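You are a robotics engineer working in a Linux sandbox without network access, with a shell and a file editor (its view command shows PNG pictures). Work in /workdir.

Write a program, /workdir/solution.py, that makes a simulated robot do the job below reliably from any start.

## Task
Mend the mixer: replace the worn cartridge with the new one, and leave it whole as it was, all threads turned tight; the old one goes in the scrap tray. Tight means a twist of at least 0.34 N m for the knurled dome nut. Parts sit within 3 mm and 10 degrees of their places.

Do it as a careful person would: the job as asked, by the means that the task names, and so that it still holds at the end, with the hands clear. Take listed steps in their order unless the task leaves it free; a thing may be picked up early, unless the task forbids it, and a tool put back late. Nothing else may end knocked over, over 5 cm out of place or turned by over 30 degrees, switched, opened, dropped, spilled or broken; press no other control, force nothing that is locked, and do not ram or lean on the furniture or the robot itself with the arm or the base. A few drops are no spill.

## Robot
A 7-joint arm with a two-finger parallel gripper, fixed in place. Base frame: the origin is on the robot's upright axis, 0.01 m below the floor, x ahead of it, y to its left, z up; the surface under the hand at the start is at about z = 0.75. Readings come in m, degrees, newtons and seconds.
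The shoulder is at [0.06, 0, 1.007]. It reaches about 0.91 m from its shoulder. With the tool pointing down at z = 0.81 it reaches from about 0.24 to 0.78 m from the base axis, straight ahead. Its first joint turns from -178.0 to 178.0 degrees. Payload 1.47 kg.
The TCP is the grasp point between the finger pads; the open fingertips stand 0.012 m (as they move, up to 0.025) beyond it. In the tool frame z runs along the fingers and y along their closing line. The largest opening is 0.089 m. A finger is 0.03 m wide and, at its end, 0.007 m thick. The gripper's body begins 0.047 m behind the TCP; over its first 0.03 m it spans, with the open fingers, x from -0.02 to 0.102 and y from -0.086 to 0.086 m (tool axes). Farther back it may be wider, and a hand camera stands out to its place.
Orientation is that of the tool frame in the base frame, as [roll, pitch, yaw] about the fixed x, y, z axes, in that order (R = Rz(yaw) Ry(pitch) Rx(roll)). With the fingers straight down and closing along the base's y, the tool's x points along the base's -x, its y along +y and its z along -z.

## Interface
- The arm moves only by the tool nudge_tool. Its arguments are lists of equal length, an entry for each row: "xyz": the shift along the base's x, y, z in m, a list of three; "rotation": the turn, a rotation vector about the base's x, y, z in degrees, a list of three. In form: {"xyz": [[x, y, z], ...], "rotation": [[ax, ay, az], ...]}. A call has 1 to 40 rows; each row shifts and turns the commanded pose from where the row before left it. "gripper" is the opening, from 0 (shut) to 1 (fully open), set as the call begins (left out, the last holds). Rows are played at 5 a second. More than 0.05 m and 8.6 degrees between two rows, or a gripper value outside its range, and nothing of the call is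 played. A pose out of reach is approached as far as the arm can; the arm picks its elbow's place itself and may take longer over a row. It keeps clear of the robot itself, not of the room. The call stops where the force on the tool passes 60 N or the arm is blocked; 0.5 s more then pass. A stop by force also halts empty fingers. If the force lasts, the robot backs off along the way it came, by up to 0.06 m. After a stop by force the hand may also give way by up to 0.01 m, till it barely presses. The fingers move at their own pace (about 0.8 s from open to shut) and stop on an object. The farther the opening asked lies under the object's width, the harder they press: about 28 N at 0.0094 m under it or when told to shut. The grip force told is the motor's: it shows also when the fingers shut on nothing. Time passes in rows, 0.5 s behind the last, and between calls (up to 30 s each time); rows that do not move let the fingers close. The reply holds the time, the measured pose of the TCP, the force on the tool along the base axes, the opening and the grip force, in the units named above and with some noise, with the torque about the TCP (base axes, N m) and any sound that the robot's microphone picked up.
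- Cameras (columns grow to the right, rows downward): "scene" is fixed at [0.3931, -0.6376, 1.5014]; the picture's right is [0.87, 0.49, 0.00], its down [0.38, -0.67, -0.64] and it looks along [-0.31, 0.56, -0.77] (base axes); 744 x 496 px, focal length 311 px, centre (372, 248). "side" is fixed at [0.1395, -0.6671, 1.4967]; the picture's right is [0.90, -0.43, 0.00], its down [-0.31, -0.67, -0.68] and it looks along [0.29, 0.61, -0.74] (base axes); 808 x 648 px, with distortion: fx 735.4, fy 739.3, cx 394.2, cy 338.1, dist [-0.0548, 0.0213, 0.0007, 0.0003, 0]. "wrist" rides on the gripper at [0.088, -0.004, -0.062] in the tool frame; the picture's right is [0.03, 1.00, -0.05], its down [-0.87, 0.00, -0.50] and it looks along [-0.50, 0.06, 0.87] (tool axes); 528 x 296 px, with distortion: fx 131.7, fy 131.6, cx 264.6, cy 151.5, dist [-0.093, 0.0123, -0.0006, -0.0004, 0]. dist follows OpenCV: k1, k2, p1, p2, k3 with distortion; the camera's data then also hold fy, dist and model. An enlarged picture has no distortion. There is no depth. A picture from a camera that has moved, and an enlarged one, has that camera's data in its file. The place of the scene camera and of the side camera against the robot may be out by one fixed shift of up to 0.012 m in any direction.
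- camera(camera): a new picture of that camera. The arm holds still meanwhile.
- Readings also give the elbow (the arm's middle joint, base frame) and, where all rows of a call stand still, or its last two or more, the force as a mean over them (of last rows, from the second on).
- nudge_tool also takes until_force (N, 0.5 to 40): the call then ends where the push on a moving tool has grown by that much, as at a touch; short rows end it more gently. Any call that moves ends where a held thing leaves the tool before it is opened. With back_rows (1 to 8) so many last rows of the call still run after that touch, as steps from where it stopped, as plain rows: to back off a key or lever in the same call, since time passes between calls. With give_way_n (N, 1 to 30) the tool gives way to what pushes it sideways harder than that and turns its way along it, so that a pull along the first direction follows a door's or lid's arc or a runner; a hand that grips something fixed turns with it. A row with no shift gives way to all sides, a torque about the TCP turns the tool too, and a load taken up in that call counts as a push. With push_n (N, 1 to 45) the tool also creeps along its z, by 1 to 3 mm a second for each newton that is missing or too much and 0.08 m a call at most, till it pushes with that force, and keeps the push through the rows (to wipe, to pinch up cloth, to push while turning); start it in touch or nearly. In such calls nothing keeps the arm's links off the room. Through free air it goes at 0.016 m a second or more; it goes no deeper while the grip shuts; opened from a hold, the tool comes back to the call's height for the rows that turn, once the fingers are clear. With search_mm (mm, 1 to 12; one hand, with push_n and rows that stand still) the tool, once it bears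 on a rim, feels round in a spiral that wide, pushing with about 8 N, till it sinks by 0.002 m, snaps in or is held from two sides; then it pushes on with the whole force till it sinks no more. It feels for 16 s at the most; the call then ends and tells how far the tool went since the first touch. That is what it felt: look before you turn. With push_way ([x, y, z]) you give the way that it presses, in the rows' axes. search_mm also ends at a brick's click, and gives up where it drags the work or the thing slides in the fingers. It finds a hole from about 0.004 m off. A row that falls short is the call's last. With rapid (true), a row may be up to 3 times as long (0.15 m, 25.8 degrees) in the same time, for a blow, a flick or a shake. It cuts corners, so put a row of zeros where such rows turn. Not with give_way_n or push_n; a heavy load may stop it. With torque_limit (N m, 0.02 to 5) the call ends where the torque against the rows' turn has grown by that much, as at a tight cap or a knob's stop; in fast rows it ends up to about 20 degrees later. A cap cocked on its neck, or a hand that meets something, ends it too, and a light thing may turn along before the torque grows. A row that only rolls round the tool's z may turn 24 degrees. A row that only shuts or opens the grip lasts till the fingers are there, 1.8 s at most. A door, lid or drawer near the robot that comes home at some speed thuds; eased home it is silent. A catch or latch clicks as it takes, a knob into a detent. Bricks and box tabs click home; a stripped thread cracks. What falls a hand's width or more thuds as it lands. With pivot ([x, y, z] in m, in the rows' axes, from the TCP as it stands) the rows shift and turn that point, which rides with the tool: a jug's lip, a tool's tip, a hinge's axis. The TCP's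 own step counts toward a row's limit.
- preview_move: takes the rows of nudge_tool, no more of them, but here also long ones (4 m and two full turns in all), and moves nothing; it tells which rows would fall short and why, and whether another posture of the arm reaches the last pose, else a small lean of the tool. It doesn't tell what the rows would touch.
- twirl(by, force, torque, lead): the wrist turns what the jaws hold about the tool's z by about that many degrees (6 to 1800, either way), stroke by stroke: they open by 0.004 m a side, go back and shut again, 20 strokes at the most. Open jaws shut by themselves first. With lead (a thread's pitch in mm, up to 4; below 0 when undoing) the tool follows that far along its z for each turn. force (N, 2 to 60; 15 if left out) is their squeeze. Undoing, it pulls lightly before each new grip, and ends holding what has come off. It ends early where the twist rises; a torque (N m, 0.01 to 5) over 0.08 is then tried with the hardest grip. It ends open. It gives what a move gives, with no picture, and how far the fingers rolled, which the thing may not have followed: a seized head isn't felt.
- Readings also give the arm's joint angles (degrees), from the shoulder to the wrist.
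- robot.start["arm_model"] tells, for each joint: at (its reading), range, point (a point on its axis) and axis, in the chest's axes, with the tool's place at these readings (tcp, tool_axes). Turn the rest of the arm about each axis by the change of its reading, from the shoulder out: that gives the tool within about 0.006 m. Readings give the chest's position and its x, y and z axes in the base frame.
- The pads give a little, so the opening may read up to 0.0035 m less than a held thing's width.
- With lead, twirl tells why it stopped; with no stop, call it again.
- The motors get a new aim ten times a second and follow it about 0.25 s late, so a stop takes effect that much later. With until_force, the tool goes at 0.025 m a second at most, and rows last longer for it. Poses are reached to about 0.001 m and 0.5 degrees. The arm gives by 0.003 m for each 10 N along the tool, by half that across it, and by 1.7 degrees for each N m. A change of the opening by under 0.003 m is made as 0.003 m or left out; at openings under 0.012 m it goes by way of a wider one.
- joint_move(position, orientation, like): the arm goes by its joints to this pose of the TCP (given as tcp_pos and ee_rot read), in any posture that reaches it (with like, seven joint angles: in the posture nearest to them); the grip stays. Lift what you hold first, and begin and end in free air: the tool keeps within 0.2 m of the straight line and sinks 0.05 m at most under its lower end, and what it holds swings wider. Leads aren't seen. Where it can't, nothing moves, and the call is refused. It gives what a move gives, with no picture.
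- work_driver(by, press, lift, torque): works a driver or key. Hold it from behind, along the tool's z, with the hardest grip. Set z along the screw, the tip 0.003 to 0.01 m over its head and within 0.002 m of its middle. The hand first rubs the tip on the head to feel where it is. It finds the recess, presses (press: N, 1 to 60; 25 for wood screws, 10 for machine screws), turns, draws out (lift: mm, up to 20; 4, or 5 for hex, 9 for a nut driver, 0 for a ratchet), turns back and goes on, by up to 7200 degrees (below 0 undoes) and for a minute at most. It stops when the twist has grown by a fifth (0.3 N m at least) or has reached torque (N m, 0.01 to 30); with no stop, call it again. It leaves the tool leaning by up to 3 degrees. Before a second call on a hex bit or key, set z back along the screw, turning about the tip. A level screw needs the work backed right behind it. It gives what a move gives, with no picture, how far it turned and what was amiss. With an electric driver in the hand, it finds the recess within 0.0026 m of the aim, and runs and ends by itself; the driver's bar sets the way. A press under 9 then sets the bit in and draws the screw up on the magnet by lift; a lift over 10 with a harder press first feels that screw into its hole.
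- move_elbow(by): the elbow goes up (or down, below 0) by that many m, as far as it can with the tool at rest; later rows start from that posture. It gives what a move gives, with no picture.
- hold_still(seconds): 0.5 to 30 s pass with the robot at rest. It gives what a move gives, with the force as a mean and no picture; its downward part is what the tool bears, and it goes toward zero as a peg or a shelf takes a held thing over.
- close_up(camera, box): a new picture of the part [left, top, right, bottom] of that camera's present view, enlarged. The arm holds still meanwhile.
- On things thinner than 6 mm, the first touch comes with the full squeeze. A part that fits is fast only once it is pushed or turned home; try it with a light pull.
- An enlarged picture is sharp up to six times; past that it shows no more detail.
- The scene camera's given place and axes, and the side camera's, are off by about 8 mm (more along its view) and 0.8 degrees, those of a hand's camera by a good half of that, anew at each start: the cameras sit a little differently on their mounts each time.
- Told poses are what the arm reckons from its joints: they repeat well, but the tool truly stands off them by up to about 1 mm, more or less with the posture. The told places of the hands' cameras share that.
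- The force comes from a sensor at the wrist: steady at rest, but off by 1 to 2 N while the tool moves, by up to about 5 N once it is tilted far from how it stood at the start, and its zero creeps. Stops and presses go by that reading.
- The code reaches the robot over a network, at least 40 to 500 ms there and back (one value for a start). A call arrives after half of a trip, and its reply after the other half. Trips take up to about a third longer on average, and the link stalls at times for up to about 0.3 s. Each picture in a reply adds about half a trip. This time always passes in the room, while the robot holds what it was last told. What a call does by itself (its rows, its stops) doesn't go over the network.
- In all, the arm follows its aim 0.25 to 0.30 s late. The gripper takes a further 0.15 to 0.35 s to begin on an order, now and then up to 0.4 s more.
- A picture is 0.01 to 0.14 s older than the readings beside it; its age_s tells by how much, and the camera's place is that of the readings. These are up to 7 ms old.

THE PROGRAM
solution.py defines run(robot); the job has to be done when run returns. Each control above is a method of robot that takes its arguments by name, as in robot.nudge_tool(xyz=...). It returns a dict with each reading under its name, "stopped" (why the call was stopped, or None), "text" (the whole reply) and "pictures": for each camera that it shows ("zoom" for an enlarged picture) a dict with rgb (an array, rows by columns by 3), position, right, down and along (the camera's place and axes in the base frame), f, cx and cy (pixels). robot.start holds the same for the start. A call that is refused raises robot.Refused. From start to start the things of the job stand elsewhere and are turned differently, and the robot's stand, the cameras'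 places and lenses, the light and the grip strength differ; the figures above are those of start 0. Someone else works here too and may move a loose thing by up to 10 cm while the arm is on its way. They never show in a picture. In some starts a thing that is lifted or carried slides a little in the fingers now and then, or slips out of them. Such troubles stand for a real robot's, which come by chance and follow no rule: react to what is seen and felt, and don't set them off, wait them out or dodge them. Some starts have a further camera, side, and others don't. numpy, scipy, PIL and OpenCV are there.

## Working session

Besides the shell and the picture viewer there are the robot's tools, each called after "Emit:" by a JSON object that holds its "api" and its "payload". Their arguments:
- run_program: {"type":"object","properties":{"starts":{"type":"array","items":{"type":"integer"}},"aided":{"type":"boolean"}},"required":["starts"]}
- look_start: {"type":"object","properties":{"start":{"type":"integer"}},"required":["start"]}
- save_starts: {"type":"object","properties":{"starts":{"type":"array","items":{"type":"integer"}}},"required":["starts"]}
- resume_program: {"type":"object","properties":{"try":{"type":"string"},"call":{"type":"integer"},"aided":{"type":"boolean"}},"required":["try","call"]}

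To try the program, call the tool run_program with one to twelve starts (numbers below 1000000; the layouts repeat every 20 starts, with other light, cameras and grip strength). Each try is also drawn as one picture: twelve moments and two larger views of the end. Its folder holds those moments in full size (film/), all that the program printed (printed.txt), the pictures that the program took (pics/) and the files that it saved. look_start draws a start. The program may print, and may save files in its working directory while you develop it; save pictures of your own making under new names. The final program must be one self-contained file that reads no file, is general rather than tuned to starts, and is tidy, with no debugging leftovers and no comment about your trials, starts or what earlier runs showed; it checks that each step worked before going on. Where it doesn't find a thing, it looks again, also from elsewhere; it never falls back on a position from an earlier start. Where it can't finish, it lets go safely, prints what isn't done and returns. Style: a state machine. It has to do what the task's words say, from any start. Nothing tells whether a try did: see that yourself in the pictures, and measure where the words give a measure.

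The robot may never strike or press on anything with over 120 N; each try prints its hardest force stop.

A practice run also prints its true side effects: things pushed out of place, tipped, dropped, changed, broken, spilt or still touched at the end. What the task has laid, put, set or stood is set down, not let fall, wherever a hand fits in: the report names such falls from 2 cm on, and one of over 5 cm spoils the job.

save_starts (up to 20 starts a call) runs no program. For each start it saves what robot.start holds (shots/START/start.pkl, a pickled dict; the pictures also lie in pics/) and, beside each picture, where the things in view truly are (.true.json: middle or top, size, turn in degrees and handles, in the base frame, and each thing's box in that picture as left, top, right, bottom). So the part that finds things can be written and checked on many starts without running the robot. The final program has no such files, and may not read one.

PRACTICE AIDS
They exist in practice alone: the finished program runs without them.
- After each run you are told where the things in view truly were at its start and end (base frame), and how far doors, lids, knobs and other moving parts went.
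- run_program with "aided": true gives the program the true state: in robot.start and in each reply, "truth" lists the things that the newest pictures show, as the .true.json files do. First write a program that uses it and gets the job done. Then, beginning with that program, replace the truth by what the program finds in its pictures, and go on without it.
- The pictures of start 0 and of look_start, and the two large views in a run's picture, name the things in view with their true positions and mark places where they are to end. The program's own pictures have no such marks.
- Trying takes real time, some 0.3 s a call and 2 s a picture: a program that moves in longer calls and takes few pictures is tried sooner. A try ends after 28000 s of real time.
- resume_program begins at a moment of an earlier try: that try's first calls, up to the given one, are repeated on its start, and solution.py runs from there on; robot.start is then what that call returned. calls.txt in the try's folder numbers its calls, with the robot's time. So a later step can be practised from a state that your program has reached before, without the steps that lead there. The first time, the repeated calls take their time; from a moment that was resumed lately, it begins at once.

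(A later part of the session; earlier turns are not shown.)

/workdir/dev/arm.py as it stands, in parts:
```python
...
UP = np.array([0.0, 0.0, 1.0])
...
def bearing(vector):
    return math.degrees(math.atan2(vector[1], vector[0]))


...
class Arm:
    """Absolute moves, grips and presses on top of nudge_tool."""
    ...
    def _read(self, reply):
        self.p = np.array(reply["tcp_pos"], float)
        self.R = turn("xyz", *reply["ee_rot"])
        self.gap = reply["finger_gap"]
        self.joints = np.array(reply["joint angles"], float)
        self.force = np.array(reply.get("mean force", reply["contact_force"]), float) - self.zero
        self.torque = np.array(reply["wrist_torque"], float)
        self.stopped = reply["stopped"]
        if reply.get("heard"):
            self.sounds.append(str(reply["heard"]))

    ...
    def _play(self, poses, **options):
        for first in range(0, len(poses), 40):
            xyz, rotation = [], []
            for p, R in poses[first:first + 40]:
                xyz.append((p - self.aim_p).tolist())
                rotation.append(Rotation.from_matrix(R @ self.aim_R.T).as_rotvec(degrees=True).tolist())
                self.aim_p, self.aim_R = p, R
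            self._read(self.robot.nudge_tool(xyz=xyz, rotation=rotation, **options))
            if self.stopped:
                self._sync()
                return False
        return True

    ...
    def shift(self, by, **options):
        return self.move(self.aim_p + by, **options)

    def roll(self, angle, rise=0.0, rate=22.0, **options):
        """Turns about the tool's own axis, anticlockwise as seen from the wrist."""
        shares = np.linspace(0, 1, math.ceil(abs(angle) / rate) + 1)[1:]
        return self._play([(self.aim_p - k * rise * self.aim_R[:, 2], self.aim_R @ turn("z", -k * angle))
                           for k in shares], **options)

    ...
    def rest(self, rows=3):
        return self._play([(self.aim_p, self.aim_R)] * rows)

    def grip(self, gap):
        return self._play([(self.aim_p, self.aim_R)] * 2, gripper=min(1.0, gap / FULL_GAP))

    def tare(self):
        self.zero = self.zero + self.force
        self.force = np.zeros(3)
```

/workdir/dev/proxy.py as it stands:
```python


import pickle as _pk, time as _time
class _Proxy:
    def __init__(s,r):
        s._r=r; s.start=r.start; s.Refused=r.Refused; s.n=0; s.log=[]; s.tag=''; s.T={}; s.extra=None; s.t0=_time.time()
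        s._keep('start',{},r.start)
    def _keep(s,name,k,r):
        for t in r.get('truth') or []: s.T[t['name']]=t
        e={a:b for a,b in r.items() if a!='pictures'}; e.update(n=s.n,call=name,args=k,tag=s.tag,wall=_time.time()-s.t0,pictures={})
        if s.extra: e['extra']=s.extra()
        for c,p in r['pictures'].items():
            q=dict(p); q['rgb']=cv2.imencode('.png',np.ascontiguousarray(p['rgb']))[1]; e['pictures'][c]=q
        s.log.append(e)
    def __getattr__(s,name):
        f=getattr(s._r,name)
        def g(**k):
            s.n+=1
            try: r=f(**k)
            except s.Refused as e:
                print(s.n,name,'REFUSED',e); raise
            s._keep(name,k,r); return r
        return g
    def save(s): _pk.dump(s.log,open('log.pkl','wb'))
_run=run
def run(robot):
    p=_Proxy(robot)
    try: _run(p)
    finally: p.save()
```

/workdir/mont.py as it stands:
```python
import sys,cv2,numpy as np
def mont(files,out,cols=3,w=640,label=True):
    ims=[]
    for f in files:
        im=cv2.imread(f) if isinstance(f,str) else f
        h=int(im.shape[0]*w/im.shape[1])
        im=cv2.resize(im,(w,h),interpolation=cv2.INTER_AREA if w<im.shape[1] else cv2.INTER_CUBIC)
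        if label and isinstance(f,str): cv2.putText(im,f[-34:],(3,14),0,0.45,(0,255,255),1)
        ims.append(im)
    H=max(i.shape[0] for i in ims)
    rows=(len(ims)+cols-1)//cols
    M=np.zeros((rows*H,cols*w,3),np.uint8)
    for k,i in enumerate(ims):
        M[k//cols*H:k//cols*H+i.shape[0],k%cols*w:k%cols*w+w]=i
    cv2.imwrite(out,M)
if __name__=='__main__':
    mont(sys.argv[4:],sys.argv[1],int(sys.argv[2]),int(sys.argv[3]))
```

```bash
cd /workdir && python3 - <<'E'
import pickle,numpy as np
from lv import line
L=pickle.load(open('runs/013_start12/log.pkl','rb'))
for n in (15,19): print(L[n]['text']); print([k for k in L[n].keys()])
import collections
keys=collections.Counter()
for r in ('013_start12','013_start2'):
    for e in pickle.load(open(f'runs/{r}/log.pkl','rb')):
        for l in e['text'].split('\n'): keys[l.split(':')[0][:60]]+=1
print(keys)
E
python3 lv.py 013_start12 180 226 | cut -c1-200
```

```text
t: 20.5
tcp_pos: [0.5071, 0.4927, 0.9348]
ee_rot: [-172.9, -0.1, 147.6]
contact_force: [0.3, -0.8, -0.1]
wrist_torque: [0.12, 0.03, -0.02]
finger_gap: 0.0888
grip_force: 0.0
joint angles: [36.4, 63.3, 45.5, 30.5, -39.6, 101.1, -89.8]
elbow: [0.262, 0.1949, 1.1061]
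out of reach, approached as far as the arm can: row 2 (row 2: the arm is stretched; short by 0.006 m and 6.0 degrees)
joints allow a turn about the tool's z of: [270.0, -80.0]
chest position: [-0.0, -0.0001, 1.0069]
chest axes: [[1.0, 0.0, 0.0], [0.0, 1.0, 0.0], [0.0, 0.0, 1.0]]
['stopped', 'text', 't', 'tcp_pos', 'ee_rot', 'contact_force', 'wrist_torque', 'finger_gap', 'grip_force', 'joint angles', 'elbow', 'out of reach, approached as far as the arm can', "joints allow a turn about the tool's z of", 'chest position', 'chest axes', 'truth', 'n', 'call', 'args', 'tag', 'wall', 'pictures', 'extra']
t: 28.2
tcp_pos: [0.4943, 0.474, 0.9326]
ee_rot: [156.8, -12.3, -6.8]
contact_force: [0.2, -1.0, -0.6]
wrist_torque: [0.1, 0.01, 0.01]
finger_gap: 0.0888
grip_force: 0.1
joint angles: [52.6, 66.7, 20.1, 20.7, -39.5, 110.0, 64.5]
elbow: [0.2209, 0.24, 1.0781]
out of reach, approached as far as the arm can: row 9 (row 9: the arm is stretched; short by 0.003 m and 5.0 degrees)
joints allow a turn about the tool's z of: [110.0, -240.0]
chest position: [-0.0, -0.0001, 1.0069]
chest axes: [[1.0, 0.0, 0.0], [0.0, 1.0, 0.0], [0.0, 0.0, 1.0]]
['stopped', 'text', 't', 'tcp_pos', 'ee_rot', 'contact_force', 'wrist_torque', 'finger_gap', 'grip_force', 'joint angles', 'elbow', 'out of reach, approached as far as the arm can', "joints allow a turn about the tool's z of", 'chest position', 'chest axes', 'truth', 'n', 'call', 'args', 'tag', 'wall', 'pictures', 'extra']
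Counter({'t': 463, 'tcp_pos': 463, 'ee_rot': 463, 'contact_force': 463, 'wrist_torque': 463, 'finger_gap': 463, 'grip_force': 463, 'joint angles': 463, 'elbow': 463, 'chest position': 463, 'chest axes': 463, "joints allow a turn about the tool's z of": 459, 'mean force': 259, 'stops so far': 116, 'taken': 8, '1.94 times; it has an f, cx and cy of its own': 4, 'out of reach, approached as far as the arm can': 4, '2.25 times; it has an f, cx and cy of its own': 4, 'stopped in row 3': 4, '3.10 times; it has an f, cx and cy of its own': 4, 'stopped in row 5': 4, '3.18 times; it has an f, cx and cy of its own': 3, '2.34 times; it has an f, cx and cy of its own': 3, 'stopped in row 9': 3, '2.67 times; it has an f, cx and cy of its own': 3, '2.05 times; it has an f, cx and cy of its own': 3, '2.00 times; it has an f, cx and cy of its own': 3, '1.96 times; it has an f, cx and cy of its own': 2, '4.35 times; it has an f, cx and cy of its own': 2, 'stopped in row 2': 2, 'heard': 2, '3.04 times; it has an f, cx and cy of its own': 2, '2.37 times; it has an f, cx and cy of its own': 2, 'stopped in row 8': 2, 'stopped in row 13': 2, '1.97 times; it has an f, cx and cy of its own': 2, '2.57 times; it has an f, cx and cy of its own': 2, '3.89 times; it has an f, cx and cy of its own': 2, '4.19 times; it has an f, cx and cy of its own': 2, '6.97 times; it has an f, cx and cy of its own': 1, '2.28 times; it has an f, cx and cy of its own': 1, '4.60 times; it has an f, cx and cy of its own': 1, '4.67 times; it has an f, cx and cy of its own': 1, '4.59 times; it has an f, cx and cy of its own': 1, '3.86 times; it has an f, cx and cy of its own': 1, '4.32 times; it has an f, cx and cy of its own': 1, '4.44 times; it has an f, cx and cy of its own': 1, '2.09 times; it has an f, cx and cy of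 its own': 1, '2.31 times; it has an f, cx and cy of its own': 1, '3.08 times; it has an f, cx and cy of its own': 1, '2.07 times; it has an f, cx and cy of its own': 1, '2.80 times; it has an f, cx and cy of its own': 1, '2.53 times; it has an f, cx and cy of its own': 1, '2.84 times; it has an f, cx and cy of its own': 1, '3.52 times; it has an f, cx and cy of its own': 1, '2.72 times; it has an f, cx and cy of its own': 1, '1.91 times; it has an f, cx and cy of its own': 1, '3.25 times; it has an f, cx and cy of its own': 1, '2.39 times; it has an f, cx and cy of its own': 1, 'stopped in row 15': 1, '2.89 times; it has an f, cx and cy of its own': 1, '1.73 times; it has an f, cx and cy of its own': 1, '1.60 times; it has an f, cx and cy of its own': 1, '5.96 times; it has an f, cx and cy of its own': 1, '4.25 times; it has an f, cx and cy of its own': 1, '3.94 times; it has an f, cx and cy of its own': 1, '3.59 times; it has an f, cx and cy of its own': 1, '3.43 times; it has an f, cx and cy of its own': 1, '1.70 times; it has an f, cx and cy of its own': 1, '1.98 times; it has an f, cx and cy of its own': 1, '2.65 times; it has an f, cx and cy of its own': 1, '1.78 times; it has an f, cx and cy of its own': 1, '2.95 times; it has an f, cx and cy of its own': 1, '2.45 times; it has an f, cx and cy of its own': 1, '3.13 times; it has an f, cx and cy of its own': 1, '2.77 times; it has an f, cx and cy of its own': 1, '2.36 times; it has an f, cx and cy of its own': 1, 'stopped in row 6': 1, '2.93 times; it has an f, cx and cy of its own': 1, '1.80 times; it has an f, cx and cy of its own': 1, '3.16 times; it has an f, cx and cy of its own': 1, '1.68 times; it has an f, cx and cy of its own': 1, '2.81 times; it has an f, cx and cy of its own': 1, '1.74 times; it has an f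, cx and cy of its own': 1})
180 screw  d(0,-1,-42;0) p(489.7,495.1,899.7) y-177 g50.3 F(0,-0,-1.9) T-0.01 U(490,494,891;-73,t0)
181 screw unti=3 d(0,0,-61;0) p(490.5,495.9,851.7) y-177 g50.3 F(-0,-0,-0.1) T-0.01 STOP:stopped in row 15: the force on the tool c U(490,495,843;-73,t0)
182 screw  d(-1,0,-2;-0) p(490.1,495.5,851.8) y-177 g50.3 F(1,0,1.6) T-0.01 U(490,494,843;-73,t0)
183 screw torq=0.2 d(-0,0,-1;-270) p(489.3,495.4,851.3) y-88 g50.3 F(1,1,2.0) T0.00 N(490,496,836;-25,t0) U(490,494,843;16,t1)
184 screw grip=0.71 d(0,0,0;0) p(489.2,495.3,851.2) y-88 g62.9 F(0,0,-0.1) T-0.01 U(489,495,841;13,t8)
185 screw  d(0,0,0;270) p(488.0,495.9,850.2) y-177 g62.9 F(-0,0,-0.2) T-0.02 
186 screw  d(0,-0,3;0) p(489.1,495.3,851.9) y-177 g62.9 F(0,0,-0.3) T-0.01 
187 screw grip=0.0 d(0,0,0;0) p(488.9,495.5,852.0) y-177 g51.1 F(0,0,-0.4) T-0.01 U(488,494,842;12,t6)
188 screw  d(0,0,-2;0) p(489.0,495.7,851.8) y-177 g51.1 F(-0,0,2.2) T-0.01 U(488,494,842;12,t7)
189 screw torq=0.2 d(-0,0,-1;-270) p(490.0,495.4,852.0) y-87 g50.3 F(-1,0,3.2) T0.00 U(491,495,843;101,t1)
190 screw grip=0.71 d(0,0,0;0) p(489.2,495.3,850.4) y-87 g62.9 F(0,0,1.0) T-0.01 U(490,495,842;101,t7)
191 screw  d(0,0,0;270) p(489.1,495.6,849.9) y-178 g62.9 F(0,0,-0.5) T0.00 
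192 screw  d(0,-0,4;-0) p(488.9,495.2,854.0) y-178 g62.9 F(0,0,-0.4) T-0.01 
193 screw grip=0.0 d(0,0,0;0) p(488.9,495.4,853.9) y-178 g51.1 F(0,0,-0.4) T-0.01 U(490,494,842;101,t4)
194 screw  d(0,0,-2;0) p(488.9,495.7,853.8) y-178 g51.1 F(-0,-0,2.4) T-0.01 U(490,495,842;101,t4)
195 screw torq=0.2 d(-0,0,-1;-270) p(489.8,494.9,853.1) y-87 g50.7 F(0,-0,2.9) T0.00 B(477,466,781;-25,t0) N(490,494,836;-26,t0) U(490,496,841;-170,t6)
196 screw grip=0.71 d(0,0,0;0) p(488.6,495.4,852.0) y-87 g63.3 F(0,0,0.8) T0.00 U(491,496,841;-172,t7)
197 screw  d(0,0,0;270) p(489.5,495.8,852.0) y-177 g63.3 F(0,0,0.2) T-0.01 
198 screw  d(0,-0,4;-0) p(489.2,495.6,857.1) y-177 g63.3 F(0,-0,-0.5) T-0.01 
199 screw grip=0.0 d(0,0,0;0) p(489.0,495.6,856.0) y-177 g50.3 F(0,1,-0.2) T0.00 U(491,495,841;-168,t3)
200 screw  d(0,0,-2;0) p(488.9,495.6,855.1) y-177 g50.3 F(-1,-1,1.4) T-0.01 U(490,495,839;-168,t0)
201 screw torq=0.2 d(-0,0,-1;-270) p(488.9,494.8,853.9) y-87 g50.0 F(-0,-3,-0.4) T0.02 B(476,466,781;-26,t0) N(489,494,836;-27,t0) U(489,495,838;-77,t0)
202 screw grip=0.71 d(0,0,0;0) p(489.1,495.5,854.4) y-87 g62.9 F(-0,-1,-0.5) T-0.01 U(489,495,838;-78,t0)
203 screw  d(0,0,0;270) p(489.8,495.0,854.4) y-177 g62.9 F(1,0,0.0) T0.00 
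204 screw  d(0,-0,4;0) p(488.9,495.7,858.9) y-177 g62.9 F(0,0,-0.3) T-0.01 
205 screw grip=0.0 d(0,0,0;0) p(489.1,496.2,858.2) y-177 g50.0 F(0,1,-0.4) T-0.03 
206 screw  d(0,0,-2;-0) p(489.1,496.2,858.2) y-177 g50.0 F(-1,1,2.3) T-0.03 
207 screw torq=0.2 d(-0,0,-1;-270) p(489.2,494.8,856.6) y-87 g50.0 F(-1,0,2.7) T0.03 B(476,465,781;-26,t0) N(489,493,836;-27,t0) U(489,494,837;13,t0)
208 screw grip=0.71 d(0,0,0;0) p(489.4,495.3,855.8) y-87 g62.9 F(-0,-0,0.6) T-0.01 
209 screw  d(0,0,0;270) p(488.8,496.1,856.8) y-177 g62.9 F(0,1,0.2) T-0.01 
210 screw  d(0,-0,6;0) p(489.0,495.1,862.1) y-177 g62.9 F(0,-0,-0.6) T-0.01 
211 screw grip=0.0 d(0,0,0;0) p(489.0,495.1,862.0) y-177 g50.0 F(0,-0,-0.4) T-0.01 
212 screw  d(0,0,-2;-0) p(489.0,495.1,862.0) y-177 g50.0 F(-0,-1,2.7) T0.00 
213 screw torq=0.2 d(-0,0,-1;-270) p(489.3,495.1,860.3) y-87 g50.0 F(-1,-0,0.3) T-0.02 B(476,466,781;-26,t0) U(490,495,836;103,t0)
214 screw grip=0.71 d(0,0,0;0) p(489.3,495.1,860.3) y-87 g62.9 F(0,-0,-0.1) T0.00 
215 screw  d(0,0,0;270) p(489.6,495.1,860.3) y-177 g62.9 F(1,0,0.0) T0.02 
216 screw  d(0,-0,7;0) p(489.6,495.6,866.9) y-177 g62.9 F(0,-0,-0.4) T0.00 
217 screw grip=0.0 d(0,0,0;0) p(489.6,495.3,866.8) y-177 g48.8 F(1,-0,-0.1) T-0.02 
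218 screw  d(0,0,-2;-0) p(489.6,495.3,866.8) y-177 g48.8 F(-0,-1,3.0) T0.00 
219 screw torq=0.2 d(-0,0,-1;-270) p(489.2,495.2,866.5) y-87 g47.7 F(0,0,3.9) T0.01 U(490,495,835;-164,t0)
220 screw grip=0.71 d(0,0,0;0) p(489.2,495.2,866.5) y-87 g63.3 F(0,0,0.2) T0.00 
221 screw  d(0,0,0;270) p(489.4,495.2,864.7) y-176 g63.3 F(0,-0,-0.4) T-0.01 
222 screw  d(0,-0,9;0) p(488.7,495.1,874.1) y-177 g63.3 F(0,0,-0.4) T0.00 
223 screw grip=0.0 d(0,0,0;0) p(489.6,495.3,877.6) y-177 g11.8 F(0,-1,2.8) T-0.02 U(490,494,835;-163,t0)
224 tighten  d(0,0,0;-120) p(489.3,496.1,877.0) y64 g10.0 F(2,1,4.0) T0.22 B(459,504,781;-105,t0) N(489,496,836;-109,t0) U(490,496,835;118,t0)
225 tighten came=wrist,box=[210, 106, 324, 219] 
226 tighten  d(0,0,-3;-0) p(489.3,496.0,877.0) y64 g10.0 F(0,-0,8.0) T0.21 
```

```bash
cd /workdir && python3 - <<'E'
import pickle,numpy as np
from scipy.spatial.transform import Rotation as Ro
for run,lo,hi in (('013_start12',40,110),('013_start2',1,100)):
    L=pickle.load(open(f'runs/{run}/log.pkl','rb'))
    acc=np.zeros(3)
    for e in L[lo:hi]:
        if e['call']=='nudge_tool':
            x=np.array(e['args']['xyz']); acc+=(np.round(x,4)-x).sum(0)
            if e['stopped']: acc[:]=0
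            f=np.linalg.norm(e['contact_force'])
            d=(np.array(e['tcp_pos'])-e['extra']['aim_p'])*1000
            dr=Ro.from_matrix(Ro.from_euler('xyz',e['ee_rot'],degrees=True).as_matrix()@e['extra']['aim_R'].T).as_rotvec(degrees=True)
            if f<3 and (len(x)>3): print(e['n'],e['tag'][:8],len(x),(x.sum(0)*1000).round(1),'err',d.round(1),'rounding',(acc*1000).round(1),dr.round(1),'S' if e['stopped'] else '')
E
```

```text
41 lever_ha 5 [ -0.   -1.1 167.7] err [-0.6 -0.8 -0.8] rounding [ 0.   0.1 -0.2] [-0.4  0.3 -0. ] 
42 lever_ha 6 [-110.   171.4    0. ] err [ 0.5 -1.5 -0.3] rounding [-0.1  0.2 -0.2] [-0.5  0.1 -0.2] 
45 loosen 5 [  0.   -0.1 -28.6] err [ 0.4 -1.   0.4] rounding [-0.1  0.3 -0.1] [-0.2  0.4  0.2] 
46 loosen 6 [  0.   0. -15.] err [ 0.5 -1.1 -0.2] rounding [-0.1  0.3 -0.2] [-0.2  0.4  0.1] 
67 loosen 6 [ 6.   5.2 28.7] err [-0.1  0.2  0.4] rounding [-0.2  0.2 -0.3] [-0.5 -0.2  0.1] 
70 unscrew 8 [0. 0. 0.] err [ 0.5 -0.7 -0.2] rounding [-0.2  0.2 -0.3] [ 0.5  0.2 -0.2] 
71 unscrew 5 [ -0.   -1.  -20.4] err [-0.3 -0.8 -0.4] rounding [-0.2  0.3 -0.3] [0.5 0.2 0.1] 
77 unscrew 13 [0. 0. 0.] err [-0.2 -0.7  0.4] rounding [-0.2  0.3  0.4] [ 0.6  0.2 -0.2] 
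84 unscrew 13 [0. 0. 0.] err [-0.1 -0.9  1.2] rounding [-0.2  0.3  1.1] [ 0.7  0.  -0.2] 
87 unscrew 18 [0.  0.  1.1] err [ 0.3 -0.8  1.4] rounding [-0.2  0.3  1.8] [ 0.2 -0.6 -0.1] 
91 unscrew 13 [0. 0. 0.] err [-0.5 -0.8  2.1] rounding [-0.2  0.3  1.8] [ 0.4  0.1 -0. ] 
94 unscrew 18 [0.  0.  1.1] err [ 0.  -1.   2.5] rounding [-0.2  0.3  2.5] [ 0.3 -0.6 -0.1] 
98 unscrew 13 [0. 0. 0.] err [ 0.3 -0.9  2.3] rounding [-0.2  0.3  2.5] [ 0.6  0.1 -0.3] 
101 unscrew 18 [0.  0.  1.1] err [-0.1 -0.5  2.9] rounding [-0.2  0.3  3.2] [ 0.1 -0.5  0.4] 
102 unscrew 4 [0. 0. 3.] err [-0.1 -0.4  2.4] rounding [-0.2  0.3  3.2] [ 0.1 -0.5  0.1] 
104 unscrew 8 [ 0.   0.  78.9] err [ 0.1 -0.6  2.8] rounding [-0.2  0.3  2.9] [ 0.1 -0.5  0.1] 
105 unscrew 7 [0. 0. 0.] err [-0.2 -0.2  2.8] rounding [-0.2  0.3  2.9] [-0.3  0.1 -0. ] 
108 nut_hand 6 [-189.8  110.2    0. ] err [ 0. -0.  3.] rounding [-0.4  0.2  2.9] [-0.3  0.1  0.2] 
109 nut_hand 7 [   0.     0.  -171.4] err [-0.3 -1.2  2.5] rounding [-0.4  0.2  2.8] [-0.3  0.3 -0.2] 
4 survey 9 [-91.1 294.    0. ] err [-0.5  0.7 -0.2] rounding [ 0.   0.2 -0. ] [-0.5  0.  -0.1] 
8 tile 9 [-258.8  166.7    0. ] err [-0.4  0.4 -0.1] rounding [ 0.1  0.3 -0. ] [-0. -0. -0.] 
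10 survey 12 [ 304.4 -231.1  -32. ] err [ 0.8 -0.1 -0. ] rounding [ 0.2  0.3 -0. ] [-0.3 -0.  -0.1] 
13 mixer_wi 12 [  0.  -0. -90.] err [-0.1 -0.2 -0.6] rounding [ 0.2  0.3 -0. ] [-0.1 -0.1 -0. ] 
15 calib 5 [16.3 12.4  6.4] err [ 0.4  0.8 -0.3] rounding [ 0.1  0.3 -0.1] [ 0.2 -0.2 -0. ] 
17 calib 16 [-34.  -30.7  -2. ] err [0.2 0.9 0.7] rounding [0.2 0.4 0.5] [-0.1  0.  -0.1] 
19 calib 21 [37.2 24.3  2. ] err [0.5 0.7 0.2] rounding [0.7 0.8 0.4] [-0.1 -0.  -0.1] 
21 calib 5 [-19.6  -6.1  -6.4] err [0.3 0.9 0.1] rounding [0.8 0.7 0.5] [ 0.   0.2 -0.2] 
23 calib 17 [ 50.4 -48.6   0. ] err [1.  0.3 0.2] rounding [0.8 0.7 0.5] [-0.   0.1 -0.1] 
25 calib 6 [-100.7   97.3    0. ] err [0.8 0.6 0.4] rounding [0.8 0.7 0.5] [-0.1 -0.1 -0.1] 
27 calib 4 [ 50.4 -48.6  -5. ] err [1.  0.5 0.5] rounding [0.8 0.6 0.5] [-0.1 -0.1 -0.1] 
31 lever_of 6 [  0.   0. -15.] err [0.8 0.3 0.1] rounding [0.7 0.6 0.3] [-0.1 -0.1 -0.1] 
34 lever_ha 9 [ 0.  0. 24.] err [  0.3   0.6 -22.6] rounding [0. 0. 0.] [-0.  -0.  -0.1] S
36 lever_ha 5 [ 125.7 -128.6    0. ] err [ 0.9  0.4 -0.4] rounding [ 0.  -0.1 -0.1] [-0.1  0.1  0.2] 
37 lever_ha 7 [   0.    -0.  -177.8] err [-0.1  0.1 -0.2] rounding [ 0.  -0.1 -0.3] [-0.2 -0.1 -0. ] 
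39 lever_ha 13 [  0.   0. -25.] err [ 0.8  0.2 13.6] rounding [0. 0. 0.] [-0.2 -0.1 -0. ] S
41 lever_ha 5 [-1.000e-01  0.000e+00  1.892e+02] err [-1.  -0.6 -0.4] rounding [ 0.1  0.  -0.2] [-0. -0. -0.] 
42 lever_ha 5 [-126.8  127.6    0. ] err [-0.5 -0.1 -0.2] rounding [ 0.2  0.  -0.2] [ 0.  -0.1 -0.1] 
45 loosen 5 [  0.1   0.2 -31.2] err [-0.7 -0.4 -0.6] rounding [ 0.1 -0.2 -0. ] [-0.1  0.1 -0. ] 
46 loosen 6 [  0.   0. -15.] err [-0.8 -0.4 -0.1] rounding [ 0.1 -0.2 -0.1] [-0.1  0.1  0.2] 
68 loosen 6 [ 9.4  4.5 23.1] err [-0.9  0.  -0.5] rounding [ 0.1 -0.4  0.1] [-0.  -0.4  0.2] 
71 unscrew 8 [0. 0. 0.] err [-0.3 -0.6 -0. ] rounding [ 0.1 -0.4  0.1] [-0.2 -0.2  0.1] 
72 unscrew 5 [  0.    0.  -21.3] err [-0.4 -0.5  0.1] rounding [ 0.1 -0.4  0.1] [-0.1 -0.1  0.2] 
78 unscrew 13 [0. 0. 0.] err [-0.5 -0.2  1. ] rounding [ 0.1 -0.4  0.8] [ 0.1 -0.  -0.3] 
81 unscrew 18 [0.  0.  1.1] err [-1.  -0.5  1.1] rounding [ 0.1 -0.4  1.5] [-0.2  0.2 -0. ] 
85 unscrew 13 [0. 0. 0.] err [ 0.  -0.3  2. ] rounding [ 0.1 -0.4  1.5] [-0.  -0.1 -0.2] 
88 unscrew 18 [0.  0.  1.1] err [-0.8 -0.3  2.1] rounding [ 0.1 -0.4  2.2] [-0.2  0.2 -0. ] 
92 unscrew 13 [0. 0. 0.] err [-0.3 -0.6  2. ] rounding [ 0.1 -0.4  2.2] [-0.1  0.1 -0.2] 
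95 unscrew 18 [0.  0.  1.1] err [-0.8 -0.2  2.5] rounding [ 0.1 -0.4  2.9] [0.  0.1 0.2] 
96 unscrew 4 [0. 0. 3.] err [-0.8 -0.4  2.3] rounding [ 0.1 -0.4  2.9] [-0.  0. -0.] 
98 unscrew 8 [ 0.   0.  84.8] err [-0.8 -0.3  2.9] rounding [ 0.1 -0.4  2.7] [-0.  0. -0.] 
99 unscrew 7 [0. 0. 0.] err [-0.3 -0.7  2.5] rounding [ 0.1 -0.4  2.7] [-0.   0.1  0.2] 
```

```bash
cd /workdir && python3 - <<'E'
s=open('dev/arm.py').read()
s=s.replace('''                xyz.append((p - self.aim_p).tolist())
                rotation.append(Rotation.from_matrix(R @ self.aim_R.T).as_rotvec(degrees=True).tolist())
                self.aim_p, self.aim_R = p, R
''','''                xyz.append(np.round(p - self.aim_p, 4).tolist())
                rotation.append(np.round(Rotation.from_matrix(R @ self.aim_R.T).as_rotvec(degrees=True), 2).tolist())
                self.aim_p = self.aim_p + xyz[-1]
                self.aim_R = Rotation.from_rotvec(rotation[-1], degrees=True).as_matrix() @ self.aim_R
''')
s=s.replace('''        self.stopped = reply["stopped"]
''','''        self.stopped = reply["stopped"] or next((key for key in reply if key.startswith("out of reach")), None)
''')
open('dev/arm.py','w').write(s)
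E
python3 lv.py 013_start2 106 122 | cut -c1-220; sed -n 108,120p runs/013_start2/calls.txt | cut -c1-150
```

```text
106 nut_hand1 grip=0.84 d(0,0,0;0) p(199.6,489.6,761.7) y36 g74.8 F(0,-0,0.7) T0.01 
107 nut_hand1  d(0,0,189;0) p(199.7,488.9,950.4) y36 g74.8 F(1,-0,0.4) T0.01 
108 nut_hand1  d(264,-281,0;11) p(463.2,207.5,950.5) y47 g74.8 F(0,0,0.1) T0.02 
109 nut_hand1  d(0,0,-37;0) p(463.4,207.8,913.7) y47 g74.8 F(1,-0,0.2) T0.01 
110 worn_in came=wrist,box=[232, 83, 340, 191] 
111 worn grip=0.39 d(-1,-1,-18;-0) p(462.7,206.7,895.5) y47 g34.7 F(0,-0,0.7) T0.01 
112 worn  d(0,0,-15;0) p(463.0,206.7,880.4) y47 g34.7 F(0,-0,0.6) T0.01 
113 worn grip=0.0 d(0,0,0;0) p(462.7,207.2,880.7) y47 g9.2 F(-0,0,0.9) T0.05 W(463,207,841;-43,t1)
114 worn_hand came=wrist,box=[234, 110, 342, 218] 
115 worn_hand unti=14 d(0,0,30;0) p(463.8,207.0,883.0) y47 g9.2 F(2,1,-7.6) T0.03 STOP:stopped in row 5: the force on the tool ch B(443,185,784;-43,t1) W(465,207,843;-43,t1)
116 worn_hand  d(0,0,68;-0) p(462.8,205.9,951.4) y47 g9.2 F(0,-0,-13.2) T0.01 B(443,184,850;-43,t3) W(463,206,912;-43,t1)
117 worn_hand  d(172,-358,0;-62) p(635.1,-151.5,949.8) y-15 g9.2 F(0,0,-12.8) T-0.02 B(606,-145,849;-104,t2) W(635,-152,910;-105,t0)
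118 scrap came=wrist,box=[204, 13, 360, 167] B(606,-146,849;-105,t3) W(636,-154,911;-105,t0)
119 scrap  d(0,0,-106;0) p(649.8,-156.6,898.5) y-15 g9.2 F(-7,-0,51.0) T0.02 STOP:stopped in row 5: the arm was blocked; the B(619,-148,803;-104,t1) W(650,-157,862;-105,t1) S(648,-152,740;-62,t0)
120 worn_hand came=wrist,box=[234, 112, 342, 219] B(619,-148,803;-105,t1)
121 worn_hand unti=3 d(0,0,-40;-0) p(649.8,-156.7,898.6) y-15 g9.2 F(0,-0,-8.9) T0.00 STOP:stopped in row 3: the force on the tool ch 
122 worn_hand grip=0.68 d(0,0,0;0) p(650.0,-156.9,898.8) y-15 g60.5 F(-0,-0,-1.4) T0.01 B(620,-148,803;-105,t1) W(651,-157,862;-105,t1) S(649,-153,740;-62,t0)
108 183.3 s nudge_tool
109 184.7 s nudge_tool
110 184.9 s close_up
111 186.6 s nudge_tool
112 188.5 s nudge_tool
113 190.5 s nudge_tool
114 190.7 s close_up
115 192.5 s nudge_tool
116 194.0 s nudge_tool
117 197.1 s nudge_tool
118 197.4 s close_up
119 199.7 s nudge_tool
120 199.9 s close_up
```

```bash
cd /workdir && cat > dev/exph.py <<'E'


SH={'mixer body':'B','new cartridge':'N','worn cartridge':'W','knurled dome nut':'U','mixer lever':'L','fct scrap':'S'}
def show(robot,a,tag='',names='BW'):
    s=f"{robot.n} {tag} p(%.1f,%.1f,%.1f) h%.1f g%.1f F(%.1f,%.1f,%.1f) T(%.2f,%.2f,%.2f)"%(*a.p*1000,bearing(a.R[:,0]),a.gap*1000,*a.force,*a.torque)
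    for n,k in SH.items():
        if k in names and n in robot.T:
            t=robot.T[n]; s+=f" {k}(%.0f,%.0f,%.0f;%.0f,t%s)"%(*np.array(t.get('centre',t.get('top')))*1000,t['yaw'],t.get('tilt',0))
    if a.stopped: s+=' STOP '+a.stopped[:40]
    if a.sounds: s+=' '+str(a.sounds); a.sounds=[]
    print(s)
E
cat > dev/e7.py <<'E'

def run(robot):
    a=Arm(robot); robot.camera(camera='wrist'); a.rest(); a.tare(); a.grip(0); a.rest(); show(robot,a,'grip')
    for i in range(14):
        a.shift(0.0005*UP,settle=3); show(robot,a,'up')
        if a.force[2]<-6.5: break
    for i in range(6):
        a.roll(3,rate=3); show(robot,a,'+'); a.roll(-6,rate=3); show(robot,a,'-');a.roll(3,rate=3); a.rest(); show(robot,a,'0')
        if a.force[2]>-6: a.shift(0.0003*(7+a.force[2])*UP,settle=3)
E
cat dev/arm.py dev/exph.py dev/e7.py dev/proxy.py > solution.py
```

```text
(no output)
```

Emit:
{"api": "resume_program", "payload": {"try": "013_start2", "call": 112, "aided": true}}

```text
start 2: the program ran to its end; ended at 238 s after 39 calls; force stops 0; side effects: fct worn is still touched; picture: runs/014_start2/film.png
truly, at the start (base frame, m): mixer body middle [0.441, 0.184, 0.783], turned -44.0 degrees; new cartridge middle [0.357, 0.388, 0.775], turned 101.0 degrees; knurled dome nut middle [0.464, 0.208, 0.839], turned -44.0 degrees; mixer lever middle [0.441, 0.184, 0.876], turned -44.0 degrees; fct scrap top [0.636, -0.151, 0.74], turned -62.0 degrees
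truly, at the end (base frame, m): mixer body middle [0.441, 0.184, 0.783], turned -43.0 degrees; new cartridge middle [0.357, 0.388, 0.775], turned 101.0 degrees; knurled dome nut middle [0.2, 0.491, 0.752], turned -124.0 degrees; mixer lever middle [0.564, 0.06, 0.754], turned -54.0 degrees; worn cartridge middle [0.463, 0.207, 0.848], turned -44.0 degrees; fct scrap top [0.636, -0.151, 0.74], turned -62.0 degrees; white spares tray middle [0.353, 0.38, 0.742], turned -34.0 degrees; mixer leaflet middle [0.739, 0.295, 0.868], turned -54.0 degrees; green t-shirt middle [0.382, 0.604, 0.771], its own corners (two of the hem, then the upper outer ends) [[0.315, 0.56, 0.739], [0.365, 0.619, 0.737], [0.455, 0.535, 0.737], [0.291, 0.627, 0.738]], the middle of its top edge [0.488, 0.617, 0.737], 17% lying open; scrap tray middle [0.636, -0.151, 0.746], turned -62.0 degrees
.02) B(441,184,783;-43,t0) W(463,207,841;-43,t1)
7 up p(462.7,207.0,880.8) h47.0 g9.2 F(0.4,0.1,-3.4) T(0.15,0.04,0.00) B(441,184,783;-43,t0) W(463,207,841;-43,t1)
8 up p(462.6,207.0,880.8) h47.0 g9.2 F(0.7,0.3,-6.0) T(0.11,0.00,-0.01) B(441,184,783;-43,t0) W(463,207,841;-43,t1)
9 up p(462.6,207.0,880.8) h47.0 g9.2 F(0.1,0.2,-6.6) T(0.16,0.01,-0.02) B(441,184,783;-43,t0) W(463,207,841;-43,t0)
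10 + p(462.6,206.8,881.3) h49.3 g9.2 F(-0.8,0.5,-5.8) T(0.10,0.06,-0.15) B(441,184,783;-43,t0) W(463,207,841;-41,t1)
11 - p(463.2,207.1,882.3) h44.3 g9.2 F(-0.4,0.1,-3.3) T(0.06,0.06,0.16) B(441,184,783;-43,t0) W(464,207,842;-46,t1)
13 0 p(463.2,206.9,882.7) h46.6 g9.2 F(-0.4,-0.0,-3.7) T(0.08,0.09,-0.13) B(441,184,783;-43,t0) W(464,207,843;-44,t1)
15 + p(462.9,207.2,882.9) h49.5 g9.2 F(-1.6,1.2,-6.0) T(0.15,0.06,-0.21) B(441,184,783;-43,t0) W(463,207,843;-41,t0)
16 - p(462.8,206.8,883.7) h44.2 g9.2 F(-1.1,-0.1,-3.9) T(0.09,0.03,0.14) B(441,184,783;-43,t0) W(463,207,844;-46,t1)
18 0 p(462.6,207.0,883.9) h46.8 g9.2 F(-0.6,0.6,-3.3) T(0.10,0.11,-0.13) B(441,184,783;-43,t0) W(463,207,844;-44,t0)
20 + p(462.4,206.9,884.2) h49.6 g9.2 F(-0.0,0.2,-6.0) T(0.09,0.05,-0.19) B(441,184,783;-43,t0) W(463,207,844;-41,t0)
21 - p(463.0,207.2,884.8) h44.1 g9.2 F(-1.0,0.5,-3.3) T(0.01,0.04,0.18) B(441,184,783;-43,t0) W(464,207,845;-46,t1)
23 0 p(462.7,207.2,885.0) h46.8 g9.2 F(-0.3,0.3,-3.6) T(0.10,0.01,-0.01) B(441,184,783;-43,t0) W(463,207,845;-44,t0)
25 + p(462.5,207.2,885.3) h49.7 g9.2 F(-0.4,0.2,-6.0) T(0.06,0.02,-0.18) B(441,184,783;-43,t0) W(463,207,846;-41,t0)
26 - p(463.0,207.1,885.8) h44.3 g9.2 F(-0.7,0.2,-3.3) T(0.10,0.09,0.18) B(441,184,783;-43,t0) W(464,207,846;-46,t1)
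28 0 p(462.9,206.8,885.9) h46.5 g9.2 F(-0.1,0.3,-3.6) T(0.08,0.05,-0.13) B(441,184,783;-43,t0) W(463,207,846;-44,t1)
30 + p(462.7,206.8,886.3) h49.5 g9.2 F(-0.5,-0.1,-5.5) T(0.10,0.00,-0.18) B(441,184,783;-43,t0) W(463,207,847;-41,t0)
31 - p(462.7,207.4,886.8) h44.5 g9.2 F(-0.2,0.0,-3.4) T(0.07,0.02,0.20) B(441,184,783;-43,t0) W(464,207,847;-46,t0)
33 0 p(462.8,207.2,886.9) h46.6 g9.2 F(-0.1,-0.4,-3.2) T(0.06,0.07,-0.16) B(441,184,783;-43,t0) W(463,207,847;-44,t0)
35 + p(462.6,207.2,887.3) h49.7 g9.2 F(-0.2,0.2,-5.9) T(0.03,0.02,-0.17) B(441,184,783;-43,t0) W(463,207,847;-41,t0)
36 - p(463.0,207.1,888.1) h44.3 g9.2 F(-2.1,1.1,-3.3) T(0.11,0.10,0.18) B(441,184,783;-43,t0) W(464,207,848;-46,t0)
38 0 p(463.0,206.8,888.2) h46.4 g9.2 F(-0.2,0.5,-3.5) T(0.10,0.09,-0.16) B(441,184,783;-43,t0) W(463,207,848;-44,t0)
```

```bash
cd /workdir
cat > lp.py <<'E'
import pickle,sys,cv2,numpy as np
from mont import mont
def pics(run):
    out=[]
    for e in pickle.load(open(f'runs/{run}/log.pkl','rb')):
        for c,p in e['pictures'].items():
            q=dict(p); q['rgb']=cv2.imdecode(p['rgb'],1); q['cam']=c; q['e']=e; out.append(q)
    return out
if __name__=='__main__':
    run,out,cols,w=sys.argv[1:5]; tags=sys.argv[5:]
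    ims=[]
    for r in run.split(','):
      for p in pics(r):
        e=p['e']
        if e['tag'] in tags or str(e['n']) in tags or not tags:
            im=np.ascontiguousarray(p['rgb'][:,:,::-1]); cv2.putText(im,f"{r[4:]} {e['n']} {e['tag']} f{p['f']:.0f}",(3,14),0,0.5,(0,255,255),1); ims.append(im)
    mont(ims,out,int(cols),int(w))
E
python3 lp.py 013_start12 v/a.png 3 528 3 5 9 6 11 12 44 106 116 120 124 133 && python3 lp.py 013_start12 v/b.png 3 528 136 138 140 145 149 165 168 170 178 283 285 290
```

```text
(no output)
```

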